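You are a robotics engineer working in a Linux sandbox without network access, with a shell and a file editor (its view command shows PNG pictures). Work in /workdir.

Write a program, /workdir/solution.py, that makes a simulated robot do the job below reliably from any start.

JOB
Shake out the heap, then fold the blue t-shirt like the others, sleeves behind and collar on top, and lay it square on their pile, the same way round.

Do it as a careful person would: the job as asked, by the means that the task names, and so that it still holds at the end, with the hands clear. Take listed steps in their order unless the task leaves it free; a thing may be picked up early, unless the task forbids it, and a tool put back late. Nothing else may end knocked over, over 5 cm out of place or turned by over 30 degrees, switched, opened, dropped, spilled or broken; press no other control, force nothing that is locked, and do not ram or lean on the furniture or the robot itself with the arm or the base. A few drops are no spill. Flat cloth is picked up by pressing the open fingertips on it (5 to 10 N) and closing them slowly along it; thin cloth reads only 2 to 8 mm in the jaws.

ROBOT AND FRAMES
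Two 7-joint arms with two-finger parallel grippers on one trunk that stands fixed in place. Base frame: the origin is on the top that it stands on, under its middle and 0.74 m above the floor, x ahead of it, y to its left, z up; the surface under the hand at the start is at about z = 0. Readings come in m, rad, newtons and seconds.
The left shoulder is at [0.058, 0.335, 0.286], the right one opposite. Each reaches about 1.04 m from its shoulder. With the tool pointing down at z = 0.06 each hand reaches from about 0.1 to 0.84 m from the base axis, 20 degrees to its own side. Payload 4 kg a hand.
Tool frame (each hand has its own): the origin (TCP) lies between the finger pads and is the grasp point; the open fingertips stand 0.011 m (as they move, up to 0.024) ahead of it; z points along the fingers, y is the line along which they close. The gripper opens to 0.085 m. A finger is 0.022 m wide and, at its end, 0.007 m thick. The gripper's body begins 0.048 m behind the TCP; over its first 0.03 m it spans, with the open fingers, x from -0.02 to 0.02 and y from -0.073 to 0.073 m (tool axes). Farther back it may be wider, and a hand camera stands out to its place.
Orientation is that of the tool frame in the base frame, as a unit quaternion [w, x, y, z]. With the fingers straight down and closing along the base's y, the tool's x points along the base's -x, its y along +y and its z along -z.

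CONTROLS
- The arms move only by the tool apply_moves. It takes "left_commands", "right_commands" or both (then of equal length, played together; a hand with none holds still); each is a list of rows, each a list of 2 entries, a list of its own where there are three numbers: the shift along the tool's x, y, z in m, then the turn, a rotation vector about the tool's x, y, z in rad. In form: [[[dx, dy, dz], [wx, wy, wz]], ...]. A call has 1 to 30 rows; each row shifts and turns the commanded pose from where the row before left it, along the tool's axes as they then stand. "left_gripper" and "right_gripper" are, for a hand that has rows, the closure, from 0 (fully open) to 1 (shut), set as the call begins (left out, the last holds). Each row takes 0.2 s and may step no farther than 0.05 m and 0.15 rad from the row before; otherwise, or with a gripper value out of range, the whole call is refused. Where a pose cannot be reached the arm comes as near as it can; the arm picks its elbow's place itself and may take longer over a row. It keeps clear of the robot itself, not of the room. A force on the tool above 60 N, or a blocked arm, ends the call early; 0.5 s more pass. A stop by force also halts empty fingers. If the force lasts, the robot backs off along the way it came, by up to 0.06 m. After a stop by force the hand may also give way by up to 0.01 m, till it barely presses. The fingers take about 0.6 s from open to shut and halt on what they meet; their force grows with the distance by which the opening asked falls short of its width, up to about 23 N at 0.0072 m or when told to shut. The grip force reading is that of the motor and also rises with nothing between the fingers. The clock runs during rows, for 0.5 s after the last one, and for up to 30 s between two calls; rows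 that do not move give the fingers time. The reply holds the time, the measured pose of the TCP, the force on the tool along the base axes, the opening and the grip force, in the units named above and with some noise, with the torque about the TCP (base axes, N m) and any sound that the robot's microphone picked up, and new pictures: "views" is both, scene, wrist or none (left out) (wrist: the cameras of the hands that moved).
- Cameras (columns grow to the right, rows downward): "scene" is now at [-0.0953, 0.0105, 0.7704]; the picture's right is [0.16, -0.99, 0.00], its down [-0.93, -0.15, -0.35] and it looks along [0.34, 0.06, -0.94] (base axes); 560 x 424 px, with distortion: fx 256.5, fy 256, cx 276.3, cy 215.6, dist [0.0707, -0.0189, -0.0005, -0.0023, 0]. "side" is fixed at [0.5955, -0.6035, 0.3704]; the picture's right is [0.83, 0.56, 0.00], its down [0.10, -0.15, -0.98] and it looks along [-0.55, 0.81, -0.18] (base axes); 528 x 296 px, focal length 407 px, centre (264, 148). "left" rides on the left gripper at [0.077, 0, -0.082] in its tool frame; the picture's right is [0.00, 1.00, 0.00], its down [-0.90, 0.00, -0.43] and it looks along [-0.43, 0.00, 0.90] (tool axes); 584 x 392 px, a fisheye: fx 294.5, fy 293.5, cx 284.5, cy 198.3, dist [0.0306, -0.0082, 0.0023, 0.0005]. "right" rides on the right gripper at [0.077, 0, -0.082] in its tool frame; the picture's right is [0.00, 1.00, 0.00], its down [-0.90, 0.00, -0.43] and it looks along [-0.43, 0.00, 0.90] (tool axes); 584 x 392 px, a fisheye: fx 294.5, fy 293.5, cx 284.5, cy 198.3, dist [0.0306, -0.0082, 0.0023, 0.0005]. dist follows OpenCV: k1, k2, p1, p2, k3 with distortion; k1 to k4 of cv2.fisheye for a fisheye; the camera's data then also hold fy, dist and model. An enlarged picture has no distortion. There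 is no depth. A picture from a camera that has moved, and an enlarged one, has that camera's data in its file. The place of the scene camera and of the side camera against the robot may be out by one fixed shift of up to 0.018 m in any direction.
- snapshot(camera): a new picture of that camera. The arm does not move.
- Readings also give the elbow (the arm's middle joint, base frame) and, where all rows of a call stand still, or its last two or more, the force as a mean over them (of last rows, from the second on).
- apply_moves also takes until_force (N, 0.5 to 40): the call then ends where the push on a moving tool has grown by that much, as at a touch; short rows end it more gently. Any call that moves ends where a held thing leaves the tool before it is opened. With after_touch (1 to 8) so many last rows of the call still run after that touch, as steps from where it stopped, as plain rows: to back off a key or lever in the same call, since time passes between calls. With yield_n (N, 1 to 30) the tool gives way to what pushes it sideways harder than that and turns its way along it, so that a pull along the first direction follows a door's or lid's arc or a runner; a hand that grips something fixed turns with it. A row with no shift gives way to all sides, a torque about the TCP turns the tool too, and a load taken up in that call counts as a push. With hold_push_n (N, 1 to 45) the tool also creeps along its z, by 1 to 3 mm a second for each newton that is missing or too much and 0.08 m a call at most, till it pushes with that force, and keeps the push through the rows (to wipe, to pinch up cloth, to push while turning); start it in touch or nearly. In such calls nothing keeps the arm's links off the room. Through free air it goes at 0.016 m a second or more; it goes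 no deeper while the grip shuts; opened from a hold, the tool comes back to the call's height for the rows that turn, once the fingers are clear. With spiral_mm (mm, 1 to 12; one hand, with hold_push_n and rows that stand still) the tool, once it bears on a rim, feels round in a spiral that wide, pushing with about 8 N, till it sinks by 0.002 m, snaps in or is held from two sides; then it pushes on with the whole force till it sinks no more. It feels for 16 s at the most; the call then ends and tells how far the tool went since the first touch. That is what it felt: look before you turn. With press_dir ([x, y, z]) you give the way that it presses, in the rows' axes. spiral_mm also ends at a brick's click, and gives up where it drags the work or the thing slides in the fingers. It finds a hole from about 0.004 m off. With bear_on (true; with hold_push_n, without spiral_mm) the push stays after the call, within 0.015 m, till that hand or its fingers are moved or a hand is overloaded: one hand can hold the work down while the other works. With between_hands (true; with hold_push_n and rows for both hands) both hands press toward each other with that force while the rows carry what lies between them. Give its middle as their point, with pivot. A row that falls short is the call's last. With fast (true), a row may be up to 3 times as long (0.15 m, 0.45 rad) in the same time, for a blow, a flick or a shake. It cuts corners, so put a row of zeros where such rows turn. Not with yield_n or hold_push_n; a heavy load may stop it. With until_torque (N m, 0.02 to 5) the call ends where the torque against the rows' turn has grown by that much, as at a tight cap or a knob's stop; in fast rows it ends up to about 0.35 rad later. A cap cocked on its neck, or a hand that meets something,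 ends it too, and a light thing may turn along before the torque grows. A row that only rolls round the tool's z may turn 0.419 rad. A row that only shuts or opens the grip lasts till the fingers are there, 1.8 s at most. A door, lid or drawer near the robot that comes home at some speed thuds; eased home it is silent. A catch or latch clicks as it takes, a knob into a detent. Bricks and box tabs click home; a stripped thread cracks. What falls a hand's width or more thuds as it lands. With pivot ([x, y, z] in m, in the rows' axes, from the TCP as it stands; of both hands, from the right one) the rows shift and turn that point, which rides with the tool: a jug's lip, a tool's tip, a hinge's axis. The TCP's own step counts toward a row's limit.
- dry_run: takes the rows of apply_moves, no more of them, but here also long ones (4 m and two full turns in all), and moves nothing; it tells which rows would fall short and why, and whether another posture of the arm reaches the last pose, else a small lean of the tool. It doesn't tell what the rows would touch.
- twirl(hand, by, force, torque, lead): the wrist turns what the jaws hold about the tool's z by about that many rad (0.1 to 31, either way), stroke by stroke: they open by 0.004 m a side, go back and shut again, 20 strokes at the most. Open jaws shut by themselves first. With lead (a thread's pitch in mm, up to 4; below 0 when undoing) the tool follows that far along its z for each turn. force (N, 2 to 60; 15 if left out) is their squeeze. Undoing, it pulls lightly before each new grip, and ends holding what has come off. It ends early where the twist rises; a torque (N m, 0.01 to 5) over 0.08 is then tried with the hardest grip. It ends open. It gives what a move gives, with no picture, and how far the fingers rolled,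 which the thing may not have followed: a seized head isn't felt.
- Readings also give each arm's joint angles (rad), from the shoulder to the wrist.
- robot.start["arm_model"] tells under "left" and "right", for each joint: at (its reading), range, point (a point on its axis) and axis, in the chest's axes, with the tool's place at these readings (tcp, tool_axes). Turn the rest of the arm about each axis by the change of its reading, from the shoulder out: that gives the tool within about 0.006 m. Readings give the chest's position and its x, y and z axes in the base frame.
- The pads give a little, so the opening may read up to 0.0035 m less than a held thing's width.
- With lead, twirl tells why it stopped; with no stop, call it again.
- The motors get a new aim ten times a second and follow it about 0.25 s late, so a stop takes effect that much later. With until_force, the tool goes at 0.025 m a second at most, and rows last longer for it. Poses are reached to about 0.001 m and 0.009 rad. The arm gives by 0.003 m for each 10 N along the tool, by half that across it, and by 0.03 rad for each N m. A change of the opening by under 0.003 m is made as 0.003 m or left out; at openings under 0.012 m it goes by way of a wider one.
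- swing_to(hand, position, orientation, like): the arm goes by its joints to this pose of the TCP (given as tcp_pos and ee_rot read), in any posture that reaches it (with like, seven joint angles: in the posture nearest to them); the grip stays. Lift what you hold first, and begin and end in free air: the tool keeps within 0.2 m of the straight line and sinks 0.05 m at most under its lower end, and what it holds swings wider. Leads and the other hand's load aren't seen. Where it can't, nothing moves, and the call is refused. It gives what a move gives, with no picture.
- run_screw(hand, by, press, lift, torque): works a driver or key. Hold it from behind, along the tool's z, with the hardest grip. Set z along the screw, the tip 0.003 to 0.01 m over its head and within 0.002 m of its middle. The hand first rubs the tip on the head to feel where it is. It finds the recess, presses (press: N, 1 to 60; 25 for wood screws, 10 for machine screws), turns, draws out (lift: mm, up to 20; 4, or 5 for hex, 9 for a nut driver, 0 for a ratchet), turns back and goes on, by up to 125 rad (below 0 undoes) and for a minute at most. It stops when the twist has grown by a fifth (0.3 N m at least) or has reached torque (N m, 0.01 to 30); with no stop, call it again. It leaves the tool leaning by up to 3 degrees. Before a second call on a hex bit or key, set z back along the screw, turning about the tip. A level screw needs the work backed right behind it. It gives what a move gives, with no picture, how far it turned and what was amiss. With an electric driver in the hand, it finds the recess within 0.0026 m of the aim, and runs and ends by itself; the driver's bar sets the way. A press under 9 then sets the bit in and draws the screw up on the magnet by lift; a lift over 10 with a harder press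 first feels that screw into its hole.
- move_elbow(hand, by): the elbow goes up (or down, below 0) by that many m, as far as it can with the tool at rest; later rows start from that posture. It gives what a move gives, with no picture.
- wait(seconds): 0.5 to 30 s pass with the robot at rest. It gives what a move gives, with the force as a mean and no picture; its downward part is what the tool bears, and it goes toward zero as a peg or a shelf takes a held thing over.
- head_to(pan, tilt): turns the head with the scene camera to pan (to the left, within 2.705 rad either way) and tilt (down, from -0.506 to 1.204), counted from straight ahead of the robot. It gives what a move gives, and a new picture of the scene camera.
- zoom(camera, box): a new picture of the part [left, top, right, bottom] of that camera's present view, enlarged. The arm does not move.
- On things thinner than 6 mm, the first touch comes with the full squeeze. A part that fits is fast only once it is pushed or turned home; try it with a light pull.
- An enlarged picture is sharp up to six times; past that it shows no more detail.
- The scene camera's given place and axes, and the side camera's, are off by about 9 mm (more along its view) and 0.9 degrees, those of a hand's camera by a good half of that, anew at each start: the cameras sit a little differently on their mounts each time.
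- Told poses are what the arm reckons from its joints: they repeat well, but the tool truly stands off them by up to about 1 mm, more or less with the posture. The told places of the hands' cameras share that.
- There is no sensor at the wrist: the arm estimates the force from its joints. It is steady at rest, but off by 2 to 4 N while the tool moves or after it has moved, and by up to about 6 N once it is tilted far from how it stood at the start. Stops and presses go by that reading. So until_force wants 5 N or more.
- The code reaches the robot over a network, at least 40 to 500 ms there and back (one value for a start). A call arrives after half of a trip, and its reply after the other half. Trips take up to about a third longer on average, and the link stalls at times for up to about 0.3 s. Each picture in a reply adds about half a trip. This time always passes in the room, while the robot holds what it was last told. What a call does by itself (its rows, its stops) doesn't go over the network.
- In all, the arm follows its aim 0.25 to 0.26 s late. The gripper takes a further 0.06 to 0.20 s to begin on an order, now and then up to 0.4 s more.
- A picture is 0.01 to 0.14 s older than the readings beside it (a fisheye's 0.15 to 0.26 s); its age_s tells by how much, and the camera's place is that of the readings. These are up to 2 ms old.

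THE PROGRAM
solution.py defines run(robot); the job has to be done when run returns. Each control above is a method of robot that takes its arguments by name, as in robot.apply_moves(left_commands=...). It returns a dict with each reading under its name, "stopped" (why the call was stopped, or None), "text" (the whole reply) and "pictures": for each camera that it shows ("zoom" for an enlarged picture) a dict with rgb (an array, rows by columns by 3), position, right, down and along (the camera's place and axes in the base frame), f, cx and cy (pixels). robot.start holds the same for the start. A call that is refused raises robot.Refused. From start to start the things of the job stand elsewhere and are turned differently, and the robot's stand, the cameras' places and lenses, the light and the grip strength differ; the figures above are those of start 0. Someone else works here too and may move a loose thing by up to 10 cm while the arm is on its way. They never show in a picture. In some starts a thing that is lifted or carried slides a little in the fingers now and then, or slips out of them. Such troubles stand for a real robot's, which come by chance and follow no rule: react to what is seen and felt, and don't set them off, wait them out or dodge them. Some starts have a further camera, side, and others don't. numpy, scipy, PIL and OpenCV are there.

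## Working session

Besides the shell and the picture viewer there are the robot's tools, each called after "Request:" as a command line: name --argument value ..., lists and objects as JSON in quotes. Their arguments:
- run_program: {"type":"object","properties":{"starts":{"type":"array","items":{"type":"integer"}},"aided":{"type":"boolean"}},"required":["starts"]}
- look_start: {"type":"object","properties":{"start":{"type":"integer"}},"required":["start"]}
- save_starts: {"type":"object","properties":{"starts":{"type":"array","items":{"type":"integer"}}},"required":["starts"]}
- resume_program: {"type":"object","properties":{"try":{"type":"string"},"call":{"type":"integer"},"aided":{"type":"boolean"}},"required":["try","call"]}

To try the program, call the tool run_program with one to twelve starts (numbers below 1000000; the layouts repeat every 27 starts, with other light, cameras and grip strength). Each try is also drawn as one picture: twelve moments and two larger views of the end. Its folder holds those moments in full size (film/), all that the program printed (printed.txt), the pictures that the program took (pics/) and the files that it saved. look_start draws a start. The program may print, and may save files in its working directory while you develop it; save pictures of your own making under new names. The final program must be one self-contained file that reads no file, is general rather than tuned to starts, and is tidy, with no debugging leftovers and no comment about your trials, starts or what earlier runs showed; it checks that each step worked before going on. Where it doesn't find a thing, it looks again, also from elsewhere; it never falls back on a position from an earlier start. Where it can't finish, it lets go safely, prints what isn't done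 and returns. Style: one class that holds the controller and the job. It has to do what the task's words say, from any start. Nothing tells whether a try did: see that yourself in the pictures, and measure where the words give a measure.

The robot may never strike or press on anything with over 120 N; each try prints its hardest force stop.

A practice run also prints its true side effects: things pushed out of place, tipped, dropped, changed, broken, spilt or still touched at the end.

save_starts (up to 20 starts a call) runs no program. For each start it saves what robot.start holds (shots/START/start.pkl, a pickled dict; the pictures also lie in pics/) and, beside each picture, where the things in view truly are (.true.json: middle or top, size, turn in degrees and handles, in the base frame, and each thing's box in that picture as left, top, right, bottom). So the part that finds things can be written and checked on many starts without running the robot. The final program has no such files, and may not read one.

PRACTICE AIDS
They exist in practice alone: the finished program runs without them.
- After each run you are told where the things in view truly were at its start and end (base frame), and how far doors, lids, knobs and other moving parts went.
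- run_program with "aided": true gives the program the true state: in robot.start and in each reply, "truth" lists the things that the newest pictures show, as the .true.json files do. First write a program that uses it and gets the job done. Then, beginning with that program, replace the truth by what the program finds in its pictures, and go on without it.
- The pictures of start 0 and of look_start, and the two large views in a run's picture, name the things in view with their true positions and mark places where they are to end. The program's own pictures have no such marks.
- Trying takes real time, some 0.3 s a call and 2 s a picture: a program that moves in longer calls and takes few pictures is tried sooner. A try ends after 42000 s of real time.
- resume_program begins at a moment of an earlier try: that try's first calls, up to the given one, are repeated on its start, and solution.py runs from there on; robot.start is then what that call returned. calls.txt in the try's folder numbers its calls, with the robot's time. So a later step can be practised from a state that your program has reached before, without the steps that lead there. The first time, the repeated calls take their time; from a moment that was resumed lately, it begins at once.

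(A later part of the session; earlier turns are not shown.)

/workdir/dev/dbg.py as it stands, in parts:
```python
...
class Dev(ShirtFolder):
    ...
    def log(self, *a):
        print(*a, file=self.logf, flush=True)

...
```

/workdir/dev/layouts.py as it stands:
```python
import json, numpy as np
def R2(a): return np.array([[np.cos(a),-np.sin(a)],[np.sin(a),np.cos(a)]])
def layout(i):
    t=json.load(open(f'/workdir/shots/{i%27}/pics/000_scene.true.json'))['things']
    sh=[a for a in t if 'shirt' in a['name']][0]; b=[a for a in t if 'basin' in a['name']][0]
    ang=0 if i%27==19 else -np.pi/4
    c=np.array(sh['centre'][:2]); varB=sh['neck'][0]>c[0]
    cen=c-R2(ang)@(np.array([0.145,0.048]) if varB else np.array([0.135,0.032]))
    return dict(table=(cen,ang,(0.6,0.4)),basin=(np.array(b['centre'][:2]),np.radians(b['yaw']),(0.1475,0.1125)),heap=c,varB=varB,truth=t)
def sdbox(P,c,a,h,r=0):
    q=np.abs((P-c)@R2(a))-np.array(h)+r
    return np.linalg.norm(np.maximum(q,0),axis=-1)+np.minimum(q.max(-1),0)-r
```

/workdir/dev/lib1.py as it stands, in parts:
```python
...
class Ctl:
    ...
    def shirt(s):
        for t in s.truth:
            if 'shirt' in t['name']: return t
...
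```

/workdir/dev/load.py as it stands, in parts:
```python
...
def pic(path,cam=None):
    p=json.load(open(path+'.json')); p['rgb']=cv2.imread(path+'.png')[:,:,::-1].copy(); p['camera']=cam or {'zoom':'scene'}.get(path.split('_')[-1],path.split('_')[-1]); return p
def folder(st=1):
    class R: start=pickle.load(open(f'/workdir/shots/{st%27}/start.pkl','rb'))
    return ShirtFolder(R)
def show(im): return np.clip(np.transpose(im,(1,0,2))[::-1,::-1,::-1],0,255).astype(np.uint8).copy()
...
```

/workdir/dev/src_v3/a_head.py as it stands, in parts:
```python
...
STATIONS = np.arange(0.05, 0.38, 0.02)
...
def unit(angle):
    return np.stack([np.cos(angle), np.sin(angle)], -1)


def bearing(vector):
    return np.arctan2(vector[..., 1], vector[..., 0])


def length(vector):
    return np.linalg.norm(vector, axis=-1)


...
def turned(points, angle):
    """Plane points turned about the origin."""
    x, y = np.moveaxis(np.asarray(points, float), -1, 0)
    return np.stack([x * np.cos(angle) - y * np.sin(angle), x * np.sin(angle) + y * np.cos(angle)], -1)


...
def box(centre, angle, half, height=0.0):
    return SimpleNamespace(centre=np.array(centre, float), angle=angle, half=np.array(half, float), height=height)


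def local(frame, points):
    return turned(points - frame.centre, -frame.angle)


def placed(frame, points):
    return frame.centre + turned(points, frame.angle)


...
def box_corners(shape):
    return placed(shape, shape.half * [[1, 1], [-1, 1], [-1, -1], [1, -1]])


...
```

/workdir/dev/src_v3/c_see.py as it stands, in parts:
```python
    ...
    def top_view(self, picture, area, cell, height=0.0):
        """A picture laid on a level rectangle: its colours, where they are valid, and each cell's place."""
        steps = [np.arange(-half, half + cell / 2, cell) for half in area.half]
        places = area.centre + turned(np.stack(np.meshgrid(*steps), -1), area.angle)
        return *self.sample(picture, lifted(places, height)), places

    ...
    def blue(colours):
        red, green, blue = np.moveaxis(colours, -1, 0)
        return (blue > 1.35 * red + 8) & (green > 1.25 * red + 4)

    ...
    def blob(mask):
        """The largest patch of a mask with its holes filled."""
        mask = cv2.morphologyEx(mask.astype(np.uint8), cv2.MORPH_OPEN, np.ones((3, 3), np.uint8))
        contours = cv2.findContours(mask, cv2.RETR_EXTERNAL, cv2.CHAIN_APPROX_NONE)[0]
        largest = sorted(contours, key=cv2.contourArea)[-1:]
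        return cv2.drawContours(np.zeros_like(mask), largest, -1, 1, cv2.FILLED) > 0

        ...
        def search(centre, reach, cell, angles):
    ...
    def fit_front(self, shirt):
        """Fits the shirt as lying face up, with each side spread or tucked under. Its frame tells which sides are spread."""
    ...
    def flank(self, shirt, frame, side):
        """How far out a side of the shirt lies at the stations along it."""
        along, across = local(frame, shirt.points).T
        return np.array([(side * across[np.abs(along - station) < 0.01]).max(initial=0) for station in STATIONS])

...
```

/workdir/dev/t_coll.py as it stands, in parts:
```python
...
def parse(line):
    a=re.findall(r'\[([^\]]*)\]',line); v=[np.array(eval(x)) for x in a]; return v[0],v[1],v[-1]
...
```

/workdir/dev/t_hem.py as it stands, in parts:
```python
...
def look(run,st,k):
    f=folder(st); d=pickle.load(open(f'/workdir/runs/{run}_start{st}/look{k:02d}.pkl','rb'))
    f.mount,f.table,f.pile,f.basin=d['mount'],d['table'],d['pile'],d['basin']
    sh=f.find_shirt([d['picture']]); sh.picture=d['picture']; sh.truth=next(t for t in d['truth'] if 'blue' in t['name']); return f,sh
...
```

View /tmp/a.png

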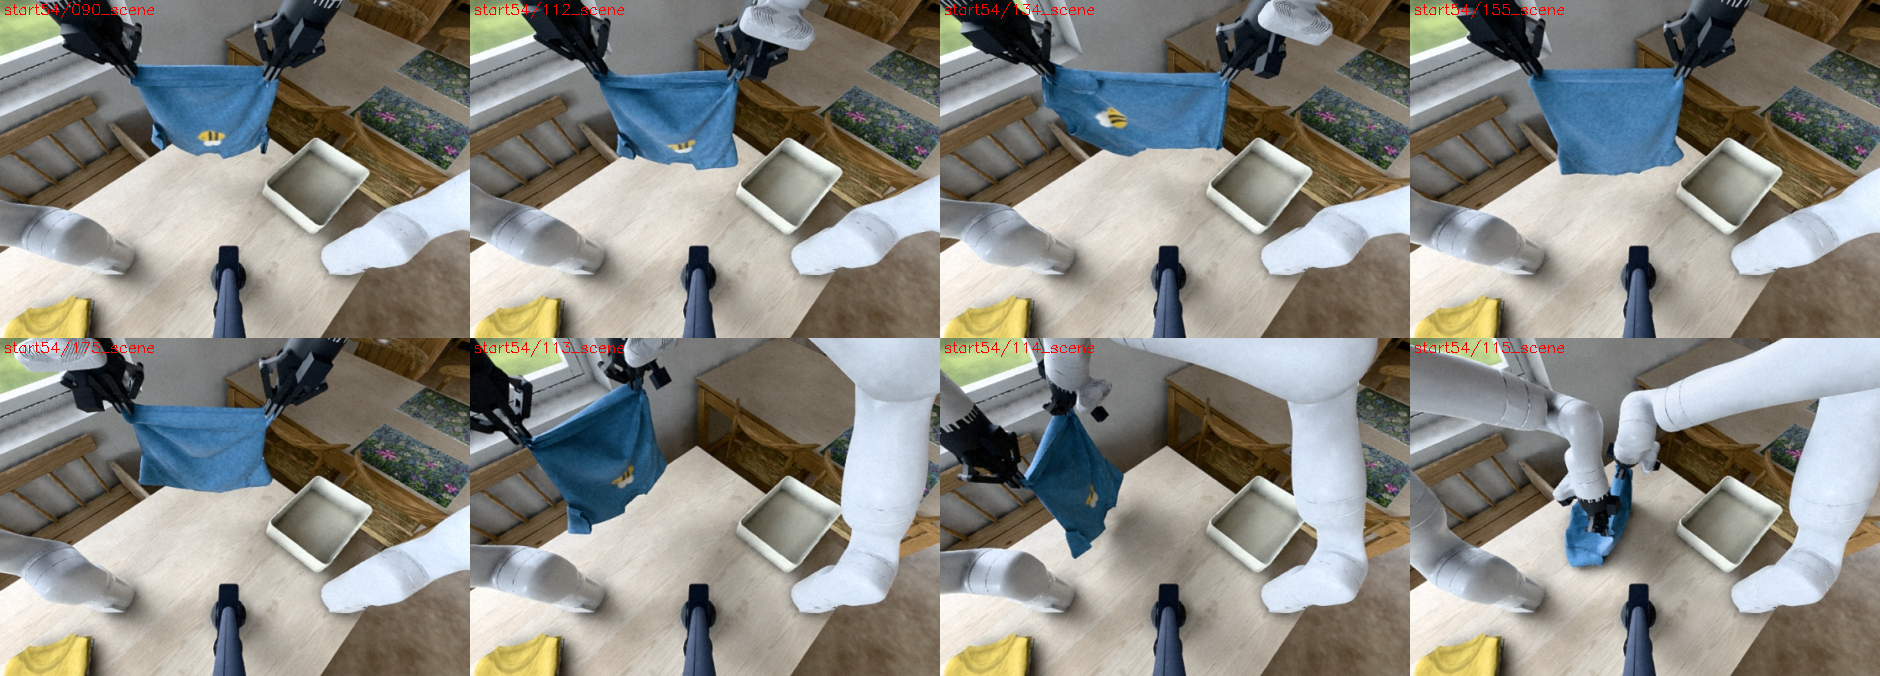

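```bash
cd /workdir/dev; cat > t_hemlog.py <<'EOF'
from t_coll import *
def shakes(runs):
  for fn in sorted(sum((glob.glob(f'/workdir/runs/{r}*/log.txt') for r in runs),[])):
    L=open(fn).read().split('\n'); idx=[i for i,l in enumerate(L) if 'hang_up<shake_by_hem' in l or 'pinch<hang_up<shake_by_hem' in l]
    starts=[i for i in idx if 'pinch<hang_up<shake_by_hem' in L[i]]; starts=[i for i in starts if not any(0<j-i<12 for j in starts)]
    for i in starts:
        a=[parse(L[i+1]),parse(L[i+2])]; gaps=[re.search(r'gap ([\d.]+)',L[i+k]).group(1) for k in (1,2)]
        j=next((j for j in range(i,len(L)) if '<let_go' in L[j]),None)
        if j is None: continue
        k=max(k for k in range(i,j) if L[k].startswith('     l tip')); b=[parse(L[k]),parse(L[k+1])]
        T0=eval(next(L[m] for m in range(i,0,-1) if L[m].startswith('     T ')) [7:]); T1=eval(next(L[m] for m in range(k,len(L)) if L[m].startswith('     T '))[7:])
        nrm=lambda p,T:(lambda n:n*np.sign(n@(np.array(T[1][:2])-p[0][0][:2]/2-p[1][0][:2]/2)))(unit(bearing(p[0][0][:2]-p[1][0][:2])+np.pi/2))
        n0,n1=nrm(a,T0),nrm(b,T1); rev=turned(n0,b[0][1][0]-a[0][1][0])@n1<0
        look=next((L[m] for m in range(j,len(L)) if 'LOOK' in L[m]),''); prev=next((L[m] for m in range(i,0,-1) if 'LOOK' in L[m]),'')
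        hang=next(m for m in range(i,len(L)) if 'print_shows' in L[m]); Th=eval(next(L[m] for m in range(hang,0,-1) if L[m].startswith('     T '))[7:]); hk=max(m for m in range(i,hang) if L[m].startswith('     l tip')); h=[parse(L[hk]),parse(L[hk+1])]
        off=[min((np.array(c)-p[0] for c in Th[0][:2]),key=length).round(3).tolist() for p in h]
        print(fn.split('/')[-2],prev[7:20],'REV' if rev else 'same','gaps',gaps,'lean',[round(float(-p[1][1:]@n1),2) for p in b],'angle %.0f'%np.degrees(bearing(n1)),'span %.3f'%length(h[0][0]-h[1][0]),off,'->',look[7:20])
if __name__=='__main__': shakes(sys.argv[1:])
EOF
python3 t_hemlog.py 010 011 012
```

```text
010_start30 2 share 0.67  same gaps ['0.0037', '0.0022'] lean [0.55, 0.26] angle 51 span 0.285 [[-0.016, -0.003, -0.008], [-0.016, 0.005, -0.014]] -> 3 share 0.96 
010_start34 2 share 0.65  REV gaps ['0.0029', '0.0023'] lean [-0.17, 0.64] angle 112 span 0.266 [[-0.022, 0.011, -0.011], [-0.027, -0.002, -0.003]] -> 3 share 0.88 
010_start35 2 share 0.66  REV gaps ['0.0069', '0.0037'] lean [0.58, 0.42] angle 52 span 0.384 [[0.026, -0.051, -0.256], [0.014, 0.04, -0.254]] -> 3 share 0.71 
010_start35 3 share 0.71  same gaps ['0.0023', '0.0037'] lean [0.1, 0.01] angle 98 span 0.279 [[0.022, -0.007, 0.0], [0.016, -0.008, -0.005]] -> 4 share 0.99 
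010_start43 2 share 0.66  REV gaps ['0.0032', '0.0032'] lean [0.55, 0.33] angle 53 span 0.371 [[0.011, -0.044, -0.261], [0.023, 0.034, -0.259]] -> 3 share 0.73 
010_start43 3 share 0.73  same gaps ['0.0019', '0.0035'] lean [-0.11, 0.62] angle 113 span 0.282 [[0.024, -0.007, -0.006], [0.023, -0.008, -0.004]] -> 4 share 0.97 
012_start100 2 share 0.67  same gaps ['0.0044', '0.0035'] lean [0.51, 0.27] angle 52 span 0.248 [[-0.023, 0.003, -0.005], [-0.013, -0.008, -0.009]] -> 3 share 0.98 
012_start54 2 share 0.66  REV gaps ['0.0032', '0.0043'] lean [-0.07, -0.09] angle 82 span 0.261 [[-0.014, 0.007, -0.014], [-0.019, -0.001, -0.009]] -> 3 share 0.87 
012_start54 3 share 0.87  REV gaps ['0.0035', '0.0064'] lean [0.2, -0.15] angle 81 span 0.253 [[-0.026, 0.005, 0.01], [-0.03, -0.006, 0.021]] -> 4 share 0.76 
012_start54 4 share 0.76  same gaps ['0.0041', '0.0032'] lean [0.33, -0.13] angle 82 span 0.333 [[-0.005, -0.336, -0.009], [-0.006, -0.003, -0.01]] -> 5 share 1.04 
012_start54 5 share 1.04  REV gaps ['0.0035', '0.0032'] lean [0.35, 0.3] angle 82 span 0.273 [[0.018, 0.001, 0.002], [0.022, -0.007, 0.003]] -> 6 share 0.87 
012_start54 6 share 0.87  same gaps ['0.0041', '0.0043'] lean [0.25, 0.34] angle 82 span 0.272 [[-0.003, 0.002, 0.033], [0.023, -0.009, 0.023]] -> 
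012_start56 2 share 0.66  same gaps ['0.0035', '0.0035'] lean [0.1, 0.3] angle 82 span 0.240 [[-0.011, 0.003, -0.027], [-0.014, -0.008, -0.013]] -> 3 share 0.94 
012_start56 4 share 0.94  same gaps ['0.0038', '0.0035'] lean [-0.06, -0.02] angle 83 span 0.227 [[0.006, -0.0, -0.002], [0.021, -0.0, -0.022]] -> 5 share 0.95 
012_start56 6 share 0.95  same gaps ['0.0046', '0.0038'] lean [-0.07, -0.03] angle 83 span 0.225 [[-0.001, 0.0, -0.004], [0.021, -0.016, -0.013]] -> 
012_start57 2 share 0.66  same gaps ['0.004', '0.0052'] lean [0.56, 0.36] angle 52 span 0.258 [[-0.021, -0.001, -0.004], [-0.02, -0.003, 0.003]] -> 3 share 1.00 
012_start58 2 share 0.67  same gaps ['0.0053', '0.0056'] lean [0.49, 0.31] angle 51 span 0.280 [[-0.018, 0.006, -0.013], [-0.019, -0.001, -0.002]] -> 3 share 0.98 
012_start62 2 share 0.64  REV gaps ['0.0044', '0.0032'] lean [0.16, -0.08] angle 98 span 0.271 [[-0.022, -0.0, -0.006], [-0.02, -0.0, -0.006]] -> 3 share 0.89 
012_start62 4 share 0.65  same gaps ['0.0036', '0.0044'] lean [0.15, -0.09] angle 98 span 0.301 [[0.003, -0.288, 0.006], [0.005, 0.013, 0.007]] -> 5 share 0.99 
```

```bash
cd /workdir/dev; cat > t_v.py <<'EOF'
from load import *
def tile(run,st,k,cell=0.0011,half=0.27):
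    f=folder(st); d=pickle.load(open(f'/workdir/runs/{run}_start{st}/look{k:02d}.pkl','rb')); f.mount=d['mount']; c=(d['rim'].min(0)+d['rim'].max(0))/2
    col,s,pl=f.top_view(d['picture'],box(c,0,(half,half)),cell,0.004); im=show(col*s[...,None]+128*~s[...,None]); cv2.putText(im,f'{run}/{st}/{k}',(3,14),0,0.5,(0,0,255),1); return im
if __name__=='__main__':
    ims=[tile(a.split('/')[0],*map(int,a.split('/')[1:])) for a in sys.argv[1].split(',')]; n=int(sys.argv[2]) if len(sys.argv)>2 else 4
    while len(ims)%n: ims.append(ims[0]*0)
    cv2.imwrite('/tmp/a.png',np.vstack([np.hstack(ims[i:i+n]) for i in range(0,len(ims),n)]))
EOF
python3 t_v.py 010/34/3,012/54/3,012/54/6,012/62/3,012/62/4,012/62/5,012/62/6,010/43/4
```

```text
(no output)
```

View /tmp/a.png

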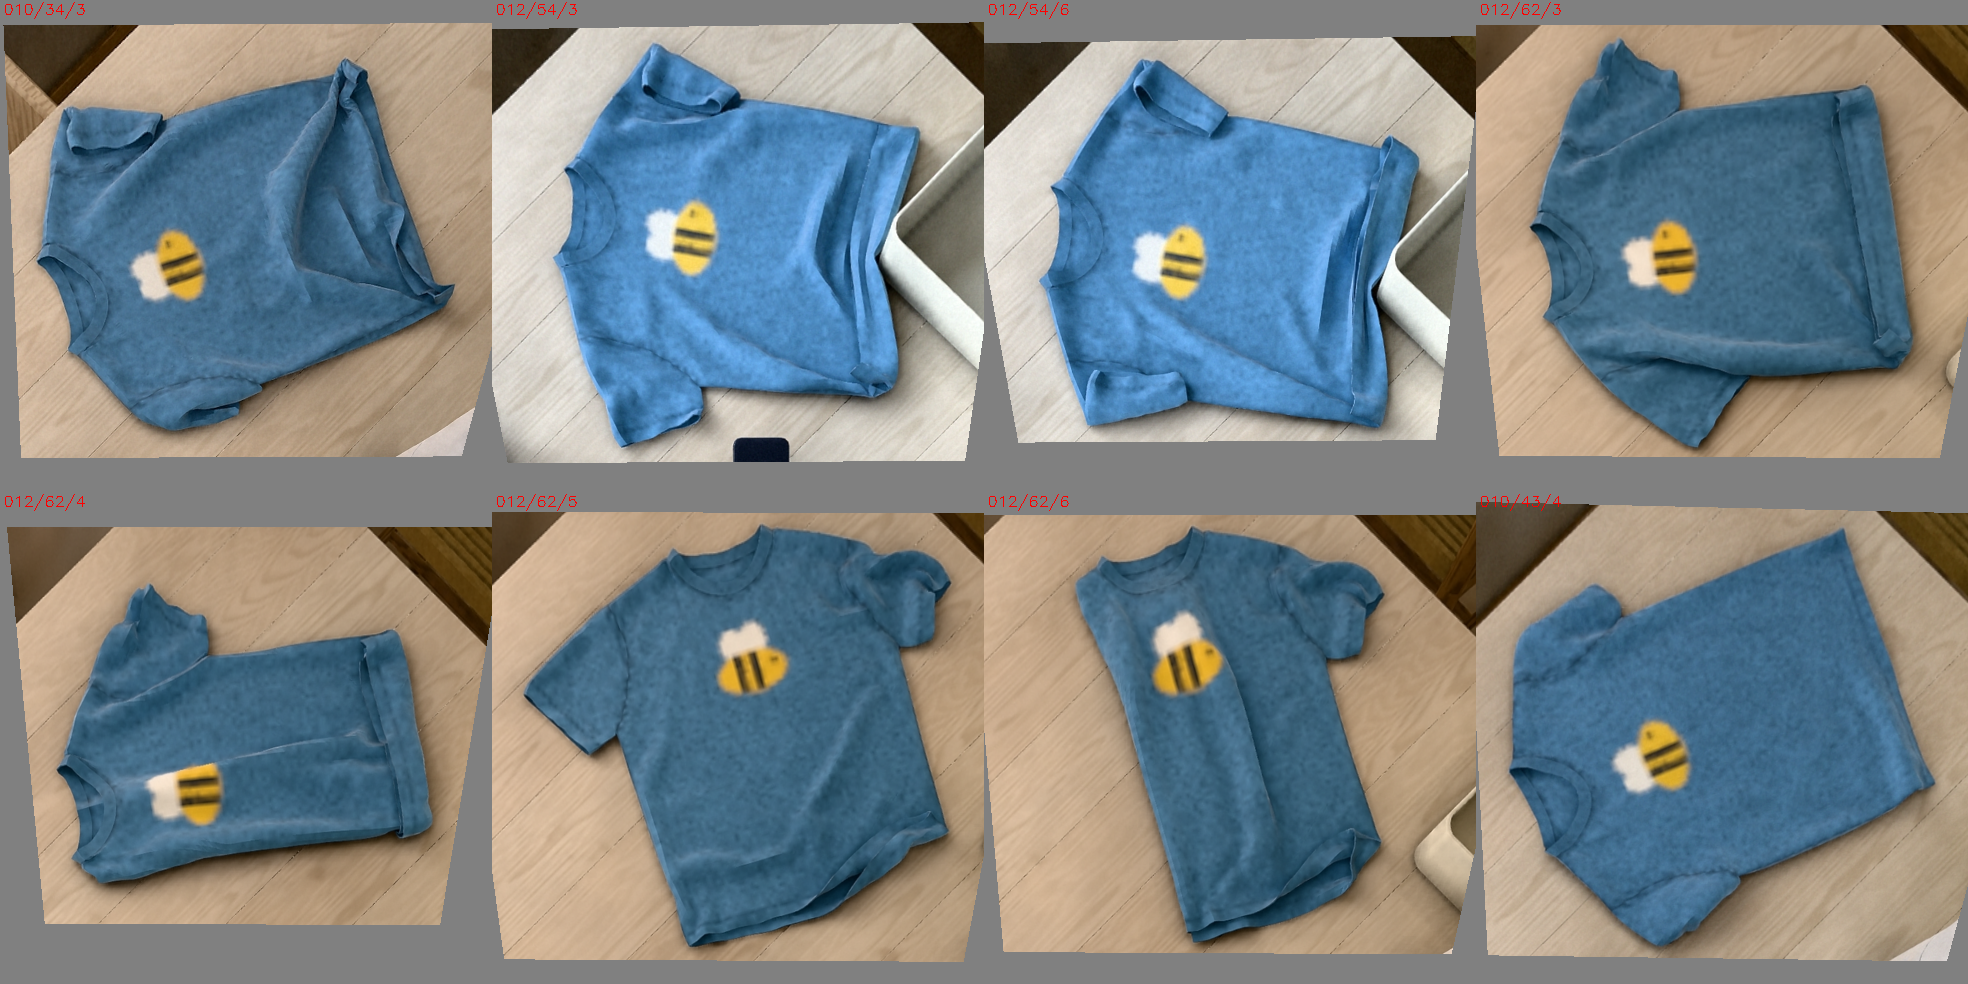

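```bash
cd /workdir/dev; cat > t_p100.py <<'EOF'
from load import *
f=folder(100); vars(f).update({k:v for k,v in pickle.load(open('/workdir/runs/012_start100/look05.pkl','rb')).items() if k in('mount','table','pile')})
P=box((-0.21,0.124),np.radians(113),(0.1145,0.0945)); print(f.pile); ims=[]; half,cell=0.17,0.0006
for n in ('151_scene','152_scene','152_right'):
    try: p=pic('/workdir/runs/012_start100/pics/'+n)
    except Exception as e: print(e); continue
    col,s,pl=f.top_view(p,box(f.pile.centre,f.pile.angle,(half,half)),cell,0.055); im=show(col*s[...,None]+128*~s[...,None])
    px=lambda p:np.round(((half-local(f.pile,np.asarray(p)[...,:2]))/cell)[...,::-1]).astype(np.int32)
    cv2.polylines(im,[px(box_corners(box(f.pile.centre,f.pile.angle,P.half)))],True,(0,0,255),1); ims.append(im)
    m=f.blob(f.blue(col)&s); q=local(f.pile,pl[m]); print(n,[(a,q[np.abs(q[:,0]-a)<0.004,1].min(initial=1).round(3).item(),q[np.abs(q[:,0]-a)<0.004,1].max(initial=-1).round(3).item()) for a in (-0.1,-0.06,-0.02,0.02,0.06,0.08,0.1)],q[:,0].min(),q[:,0].max())
cv2.imwrite('/tmp/a.png',np.hstack(ims))
EOF
python3 t_p100.py; grep -h "LOOK 5" ../runs/012_start100/log.txt | cut -c1-900; python3 -c "
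import pickle; d=pickle.load(open('/workdir/runs/012_start100/look05.pkl','rb')); print([t for t in d['truth'] if 'fold' in t['name']])"
```

```text
namespace(centre=array([-0.21228073,  0.1253239 ]), angle=np.float64(1.9722220547535922), half=array([0.1095, 0.087 ]), height=0.04)
151_scene [(-0.1, 1.0, -1.0), (-0.06, -0.075, 0.055), (-0.02, -0.07, 0.088), (0.02, -0.075, 0.098), (0.06, -0.072, 0.11), (0.08, -0.072, 0.107), (0.1, -0.07, 0.075)] -0.0806000000000016 0.10899999999999507
[Errno 2] No such file or directory: '/workdir/runs/012_start100/pics/152_scene.json'
152_right [(-0.1, -0.076, 0.119), (-0.06, -0.081, 0.125), (-0.02, -0.081, -0.007), (0.02, -0.085, 0.006), (0.06, -0.049, 0.062), (0.08, -0.03, 0.077), (0.1, -0.012, 0.077)] -0.12020000000000089 0.10539999999999516
  LOOK 5 share 0.45 emblem [0.42927806 0.07954711] {'name': 'blue t-shirt', 'centre': [0.388, 0.039, 0.009], 'corners': [[0.568, 0.151, 0.014], [0.447, 0.23, 0.009], [0.191, -0.097, 0.008], [0.304, -0.186, 0.01]], 'top_z': 0.032, 'own_corners': [[0.261, -0.15, 0.002], [0.266, -0.151, 0.008], [0.456, 0.11, 0.009], [0.412, 0.153, 0.008]], 'lies_open': 0.43, 'neck': [0.515, 0.192, 0.002]}
[{'name': 'folded yellow t-shirt', 'centre': [-0.21, 0.124, 0.031], 'size': [0.189, 0.229, 0.021], 'yaw': 23.0, 'tilt': 0, 'foot_top_z': [0.021, 0.042]}, {'name': 'folded white t-shirt', 'centre': [-0.21, 0.125, 0.01], 'size': [0.189, 0.229, 0.021], 'yaw': 22.0, 'tilt': 0, 'foot_top_z': [-0.002, 0.022]}]
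```

View /tmp/a.png

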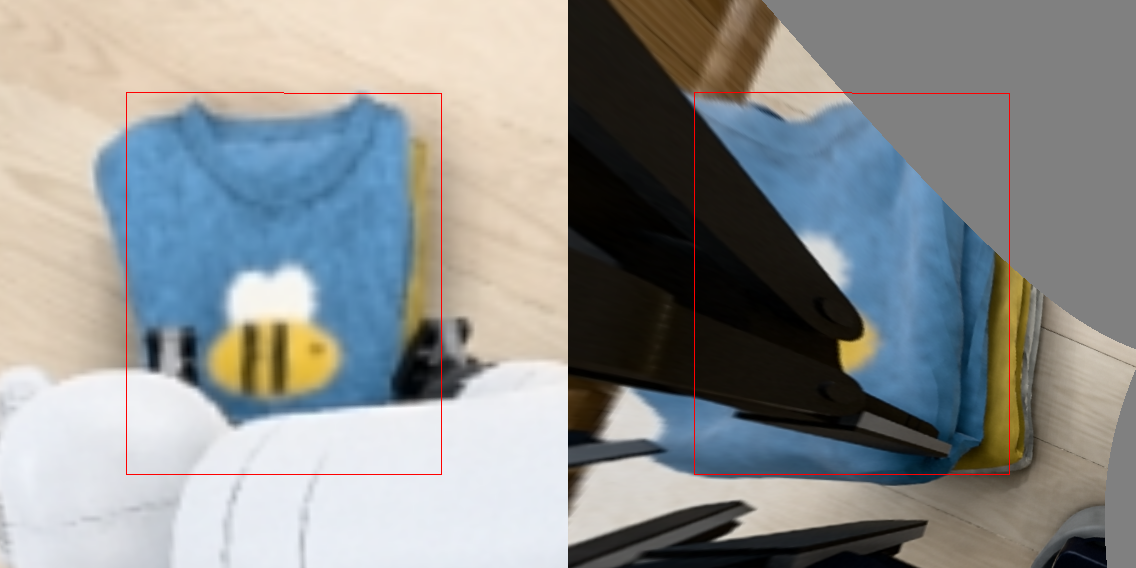

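```bash
cd /workdir/dev; cat t_hem.py | head -30; cat > t_c.py <<'EOF'
from t_hem import *
ims=[]
for a in sys.argv[1].split(','):
    run,st,k=a.split('/'); f,shirt,d=look(run,int(st),int(k)); t=next(t for t in d['truth'] if 'blue' in t['name'])
    m,fr=f.fit_front(shirt); half,cell=0.25,0.0011; c=box(placed(fr,(0.215,0)),fr.angle,(half,0.22))
    col,s,pl=f.top_view(d['picture'],c,cell,0.008); im=show(col*s[...,None]+128*~s[...,None])
    px=lambda p:np.round(((c.half-local(c,np.asarray(p)[...,:2]))/cell)[...,::-1]).astype(np.int32)
    for y in (-0.077,0,0.077): cv2.line(im,px(placed(fr,(0,y))).tolist(),px(placed(fr,(0.43,y))).tolist(),(0,0,255),1)
    for p in t['own_corners']+[t['neck']]: cv2.circle(im,px(p).tolist(),4,(255,0,255),-1)
    cv2.putText(im,a+' %.4f %.2f'%(m,fr.filled),(3,14),0,0.5,(0,0,255),1); ims.append(im)
    print(a,'%.4f %.2f'%(m,fr.filled),fr.spread,'neck',local(fr,np.array(t['neck'][:2])).round(3),'emblem',local(fr,shirt.emblem).round(3),'hem',local(fr,np.array(t['own_corners'])[:2,:2]).round(3).tolist(),'flank',[np.median(f.flank(shirt,fr,s)[STATIONS<0.22]).round(3).item() for s in (1,-1)])
while len(ims)%5: ims.append(ims[0]*0)
cv2.imwrite('/tmp/a.png',np.vstack([np.hstack(ims[i:i+5]) for i in range(0,len(ims),5)]))
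EOF
```

```text
from load import *
def look(run,st,k):
    f=folder(st); d=pickle.load(open(f'/workdir/runs/{run}_start{st}/look{k:02d}.pkl','rb'))
    f.mount,f.table,f.pile,f.basin=d['mount'],d['table'],d['pile'],d['basin']
    sh=f.find_shirt([d['picture']]); sh.picture=d['picture']; sh.truth=next(t for t in d['truth'] if 'blue' in t['name']); return f,sh
def view(f,sh,cell=0.0013,half=0.28,h=0.004):
    c=(sh.rim.min(0)+sh.rim.max(0))/2; col,s,pl=f.top_view(sh.picture,box(c,0,(half,half)),cell,h); im=show(col*s[...,None]+128*~s[...,None])
    px=lambda p:np.round(((c+half-np.asarray(p)[...,:2])/cell)[...,::-1]).astype(np.int32)
    return im,px
if __name__=='__main__':
    ims=[]
    for st,k in ((35,2),(43,2),(34,2),(35,3),(43,3),(34,3)):
        f,sh=look('010',st,k); m,fr=f.fit_hem(sh); im,px=view(f,sh)
        cv2.polylines(im,[px(sh.rim)],True,(0,255,0),1); cv2.polylines(im,[px(placed(fr,OUTLINE))],True,(0,0,255),1)
        for p in sh.truth['own_corners'][:2]: cv2.circle(im,px(p).tolist(),4,(255,0,255),-1)
        cv2.putText(im,'%d %.4f'%(st,m),(3,14),0,0.5,(0,0,255),1); ims.append(im)
    cv2.imwrite('/tmp/a.png',np.vstack([np.hstack(ims[:3]),np.hstack(ims[3:])]))
```

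```bash
cd /workdir/dev; sed -i "s/f,shirt,d=look(run,int(st),int(k)); t=next(t for t in d\['truth'\] if 'blue' in t\['name'\])/f,shirt=look(run,int(st),int(k)); t=shirt.truth/; s/d\['picture'\]/shirt.picture/" t_c.py; python3 t_c.py 012/100/3,012/100/4,012/100/5,012/57/3,012/56/5,012/58/3,012/58/4,012/58/5,012/62/3,012/62/4,012/62/5,012/62/6,012/54/3,010/35/4,010/35/6
```

```text
012/100/3 0.0049 1.00 (1, -1) neck [ 0.43  -0.004] emblem [0.279 0.002] hem [[0.007, 0.131], [0.008, -0.144]] flank [0.158, 0.157]
012/100/4 0.0060 1.01 (-1,) neck [0.428 0.007] emblem [0.281 0.003] hem [[-0.0, -0.005], [0.006, -0.146]] flank [0.078, 0.151]
012/100/5 0.0080 0.95 () neck [ 0.424 -0.006] emblem [ 0.282 -0.005] hem [[-0.002, -0.01], [0.0, -0.014]] flank [0.072, 0.071]
012/57/3 0.0044 1.03 (1, -1) neck [ 0.427 -0.008] emblem [ 0.273 -0.001] hem [[0.008, 0.124], [-0.0, -0.142]] flank [0.157, 0.156]
012/56/5 0.0048 0.98 (1, -1) neck [0.427 0.003] emblem [ 0.278 -0.011] hem [[0.003, 0.14], [0.012, -0.121]] flank [0.154, 0.154]
012/58/3 0.0036 1.01 (1, -1) neck [ 0.43  -0.008] emblem [0.275 0.002] hem [[0.008, 0.151], [0.008, -0.149]] flank [0.158, 0.156]
012/58/4 0.0043 1.04 (-1,) neck [ 0.431 -0.005] emblem [ 0.284 -0.005] hem [[0.003, 0.029], [0.01, -0.148]] flank [0.08, 0.153]
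012/58/5 0.0036 1.04 () neck [ 0.428 -0.004] emblem [ 0.283 -0.011] hem [[0.001, 0.028], [0.002, -0.017]] flank [0.079, 0.08]
012/62/3 0.0073 0.92 (1, -1) neck [ 0.394 -0.007] emblem [0.257 0.   ] hem [[0.062, 0.134], [0.06, -0.144]] flank [0.149, 0.155]
012/62/4 0.0087 0.90 (-1,) neck [0.394 0.004] emblem [0.257 0.004] hem [[0.069, 0.031], [0.063, -0.131]] flank [0.076, 0.141]
012/62/5 0.0046 1.02 (1, -1) neck [ 0.418 -0.012] emblem [ 0.279 -0.005] hem [[0.012, 0.156], [0.069, -0.137]] flank [0.156, 0.155]
012/62/6 0.0066 1.01 (-1,) neck [ 0.423 -0.   ] emblem [ 0.289 -0.003] hem [[0.002, 0.009], [0.054, -0.119]] flank [0.078, 0.146]
012/54/3 0.0089 0.89 (1, -1) neck [ 0.376 -0.015] emblem [ 0.24  -0.004] hem [[0.058, 0.137], [0.051, -0.134]] flank [0.156, 0.156]
010/35/4 0.0046 1.01 (1, -1) neck [ 0.435 -0.   ] emblem [ 0.278 -0.002] hem [[0.008, 0.146], [-0.0, -0.143]] flank [0.155, 0.155]
010/35/6 0.0080 1.15 () neck [ 0.436 -0.003] emblem [ 0.28  -0.007] hem [[0.018, 0.043], [0.004, -0.042]] flank [0.096, 0.084]
```

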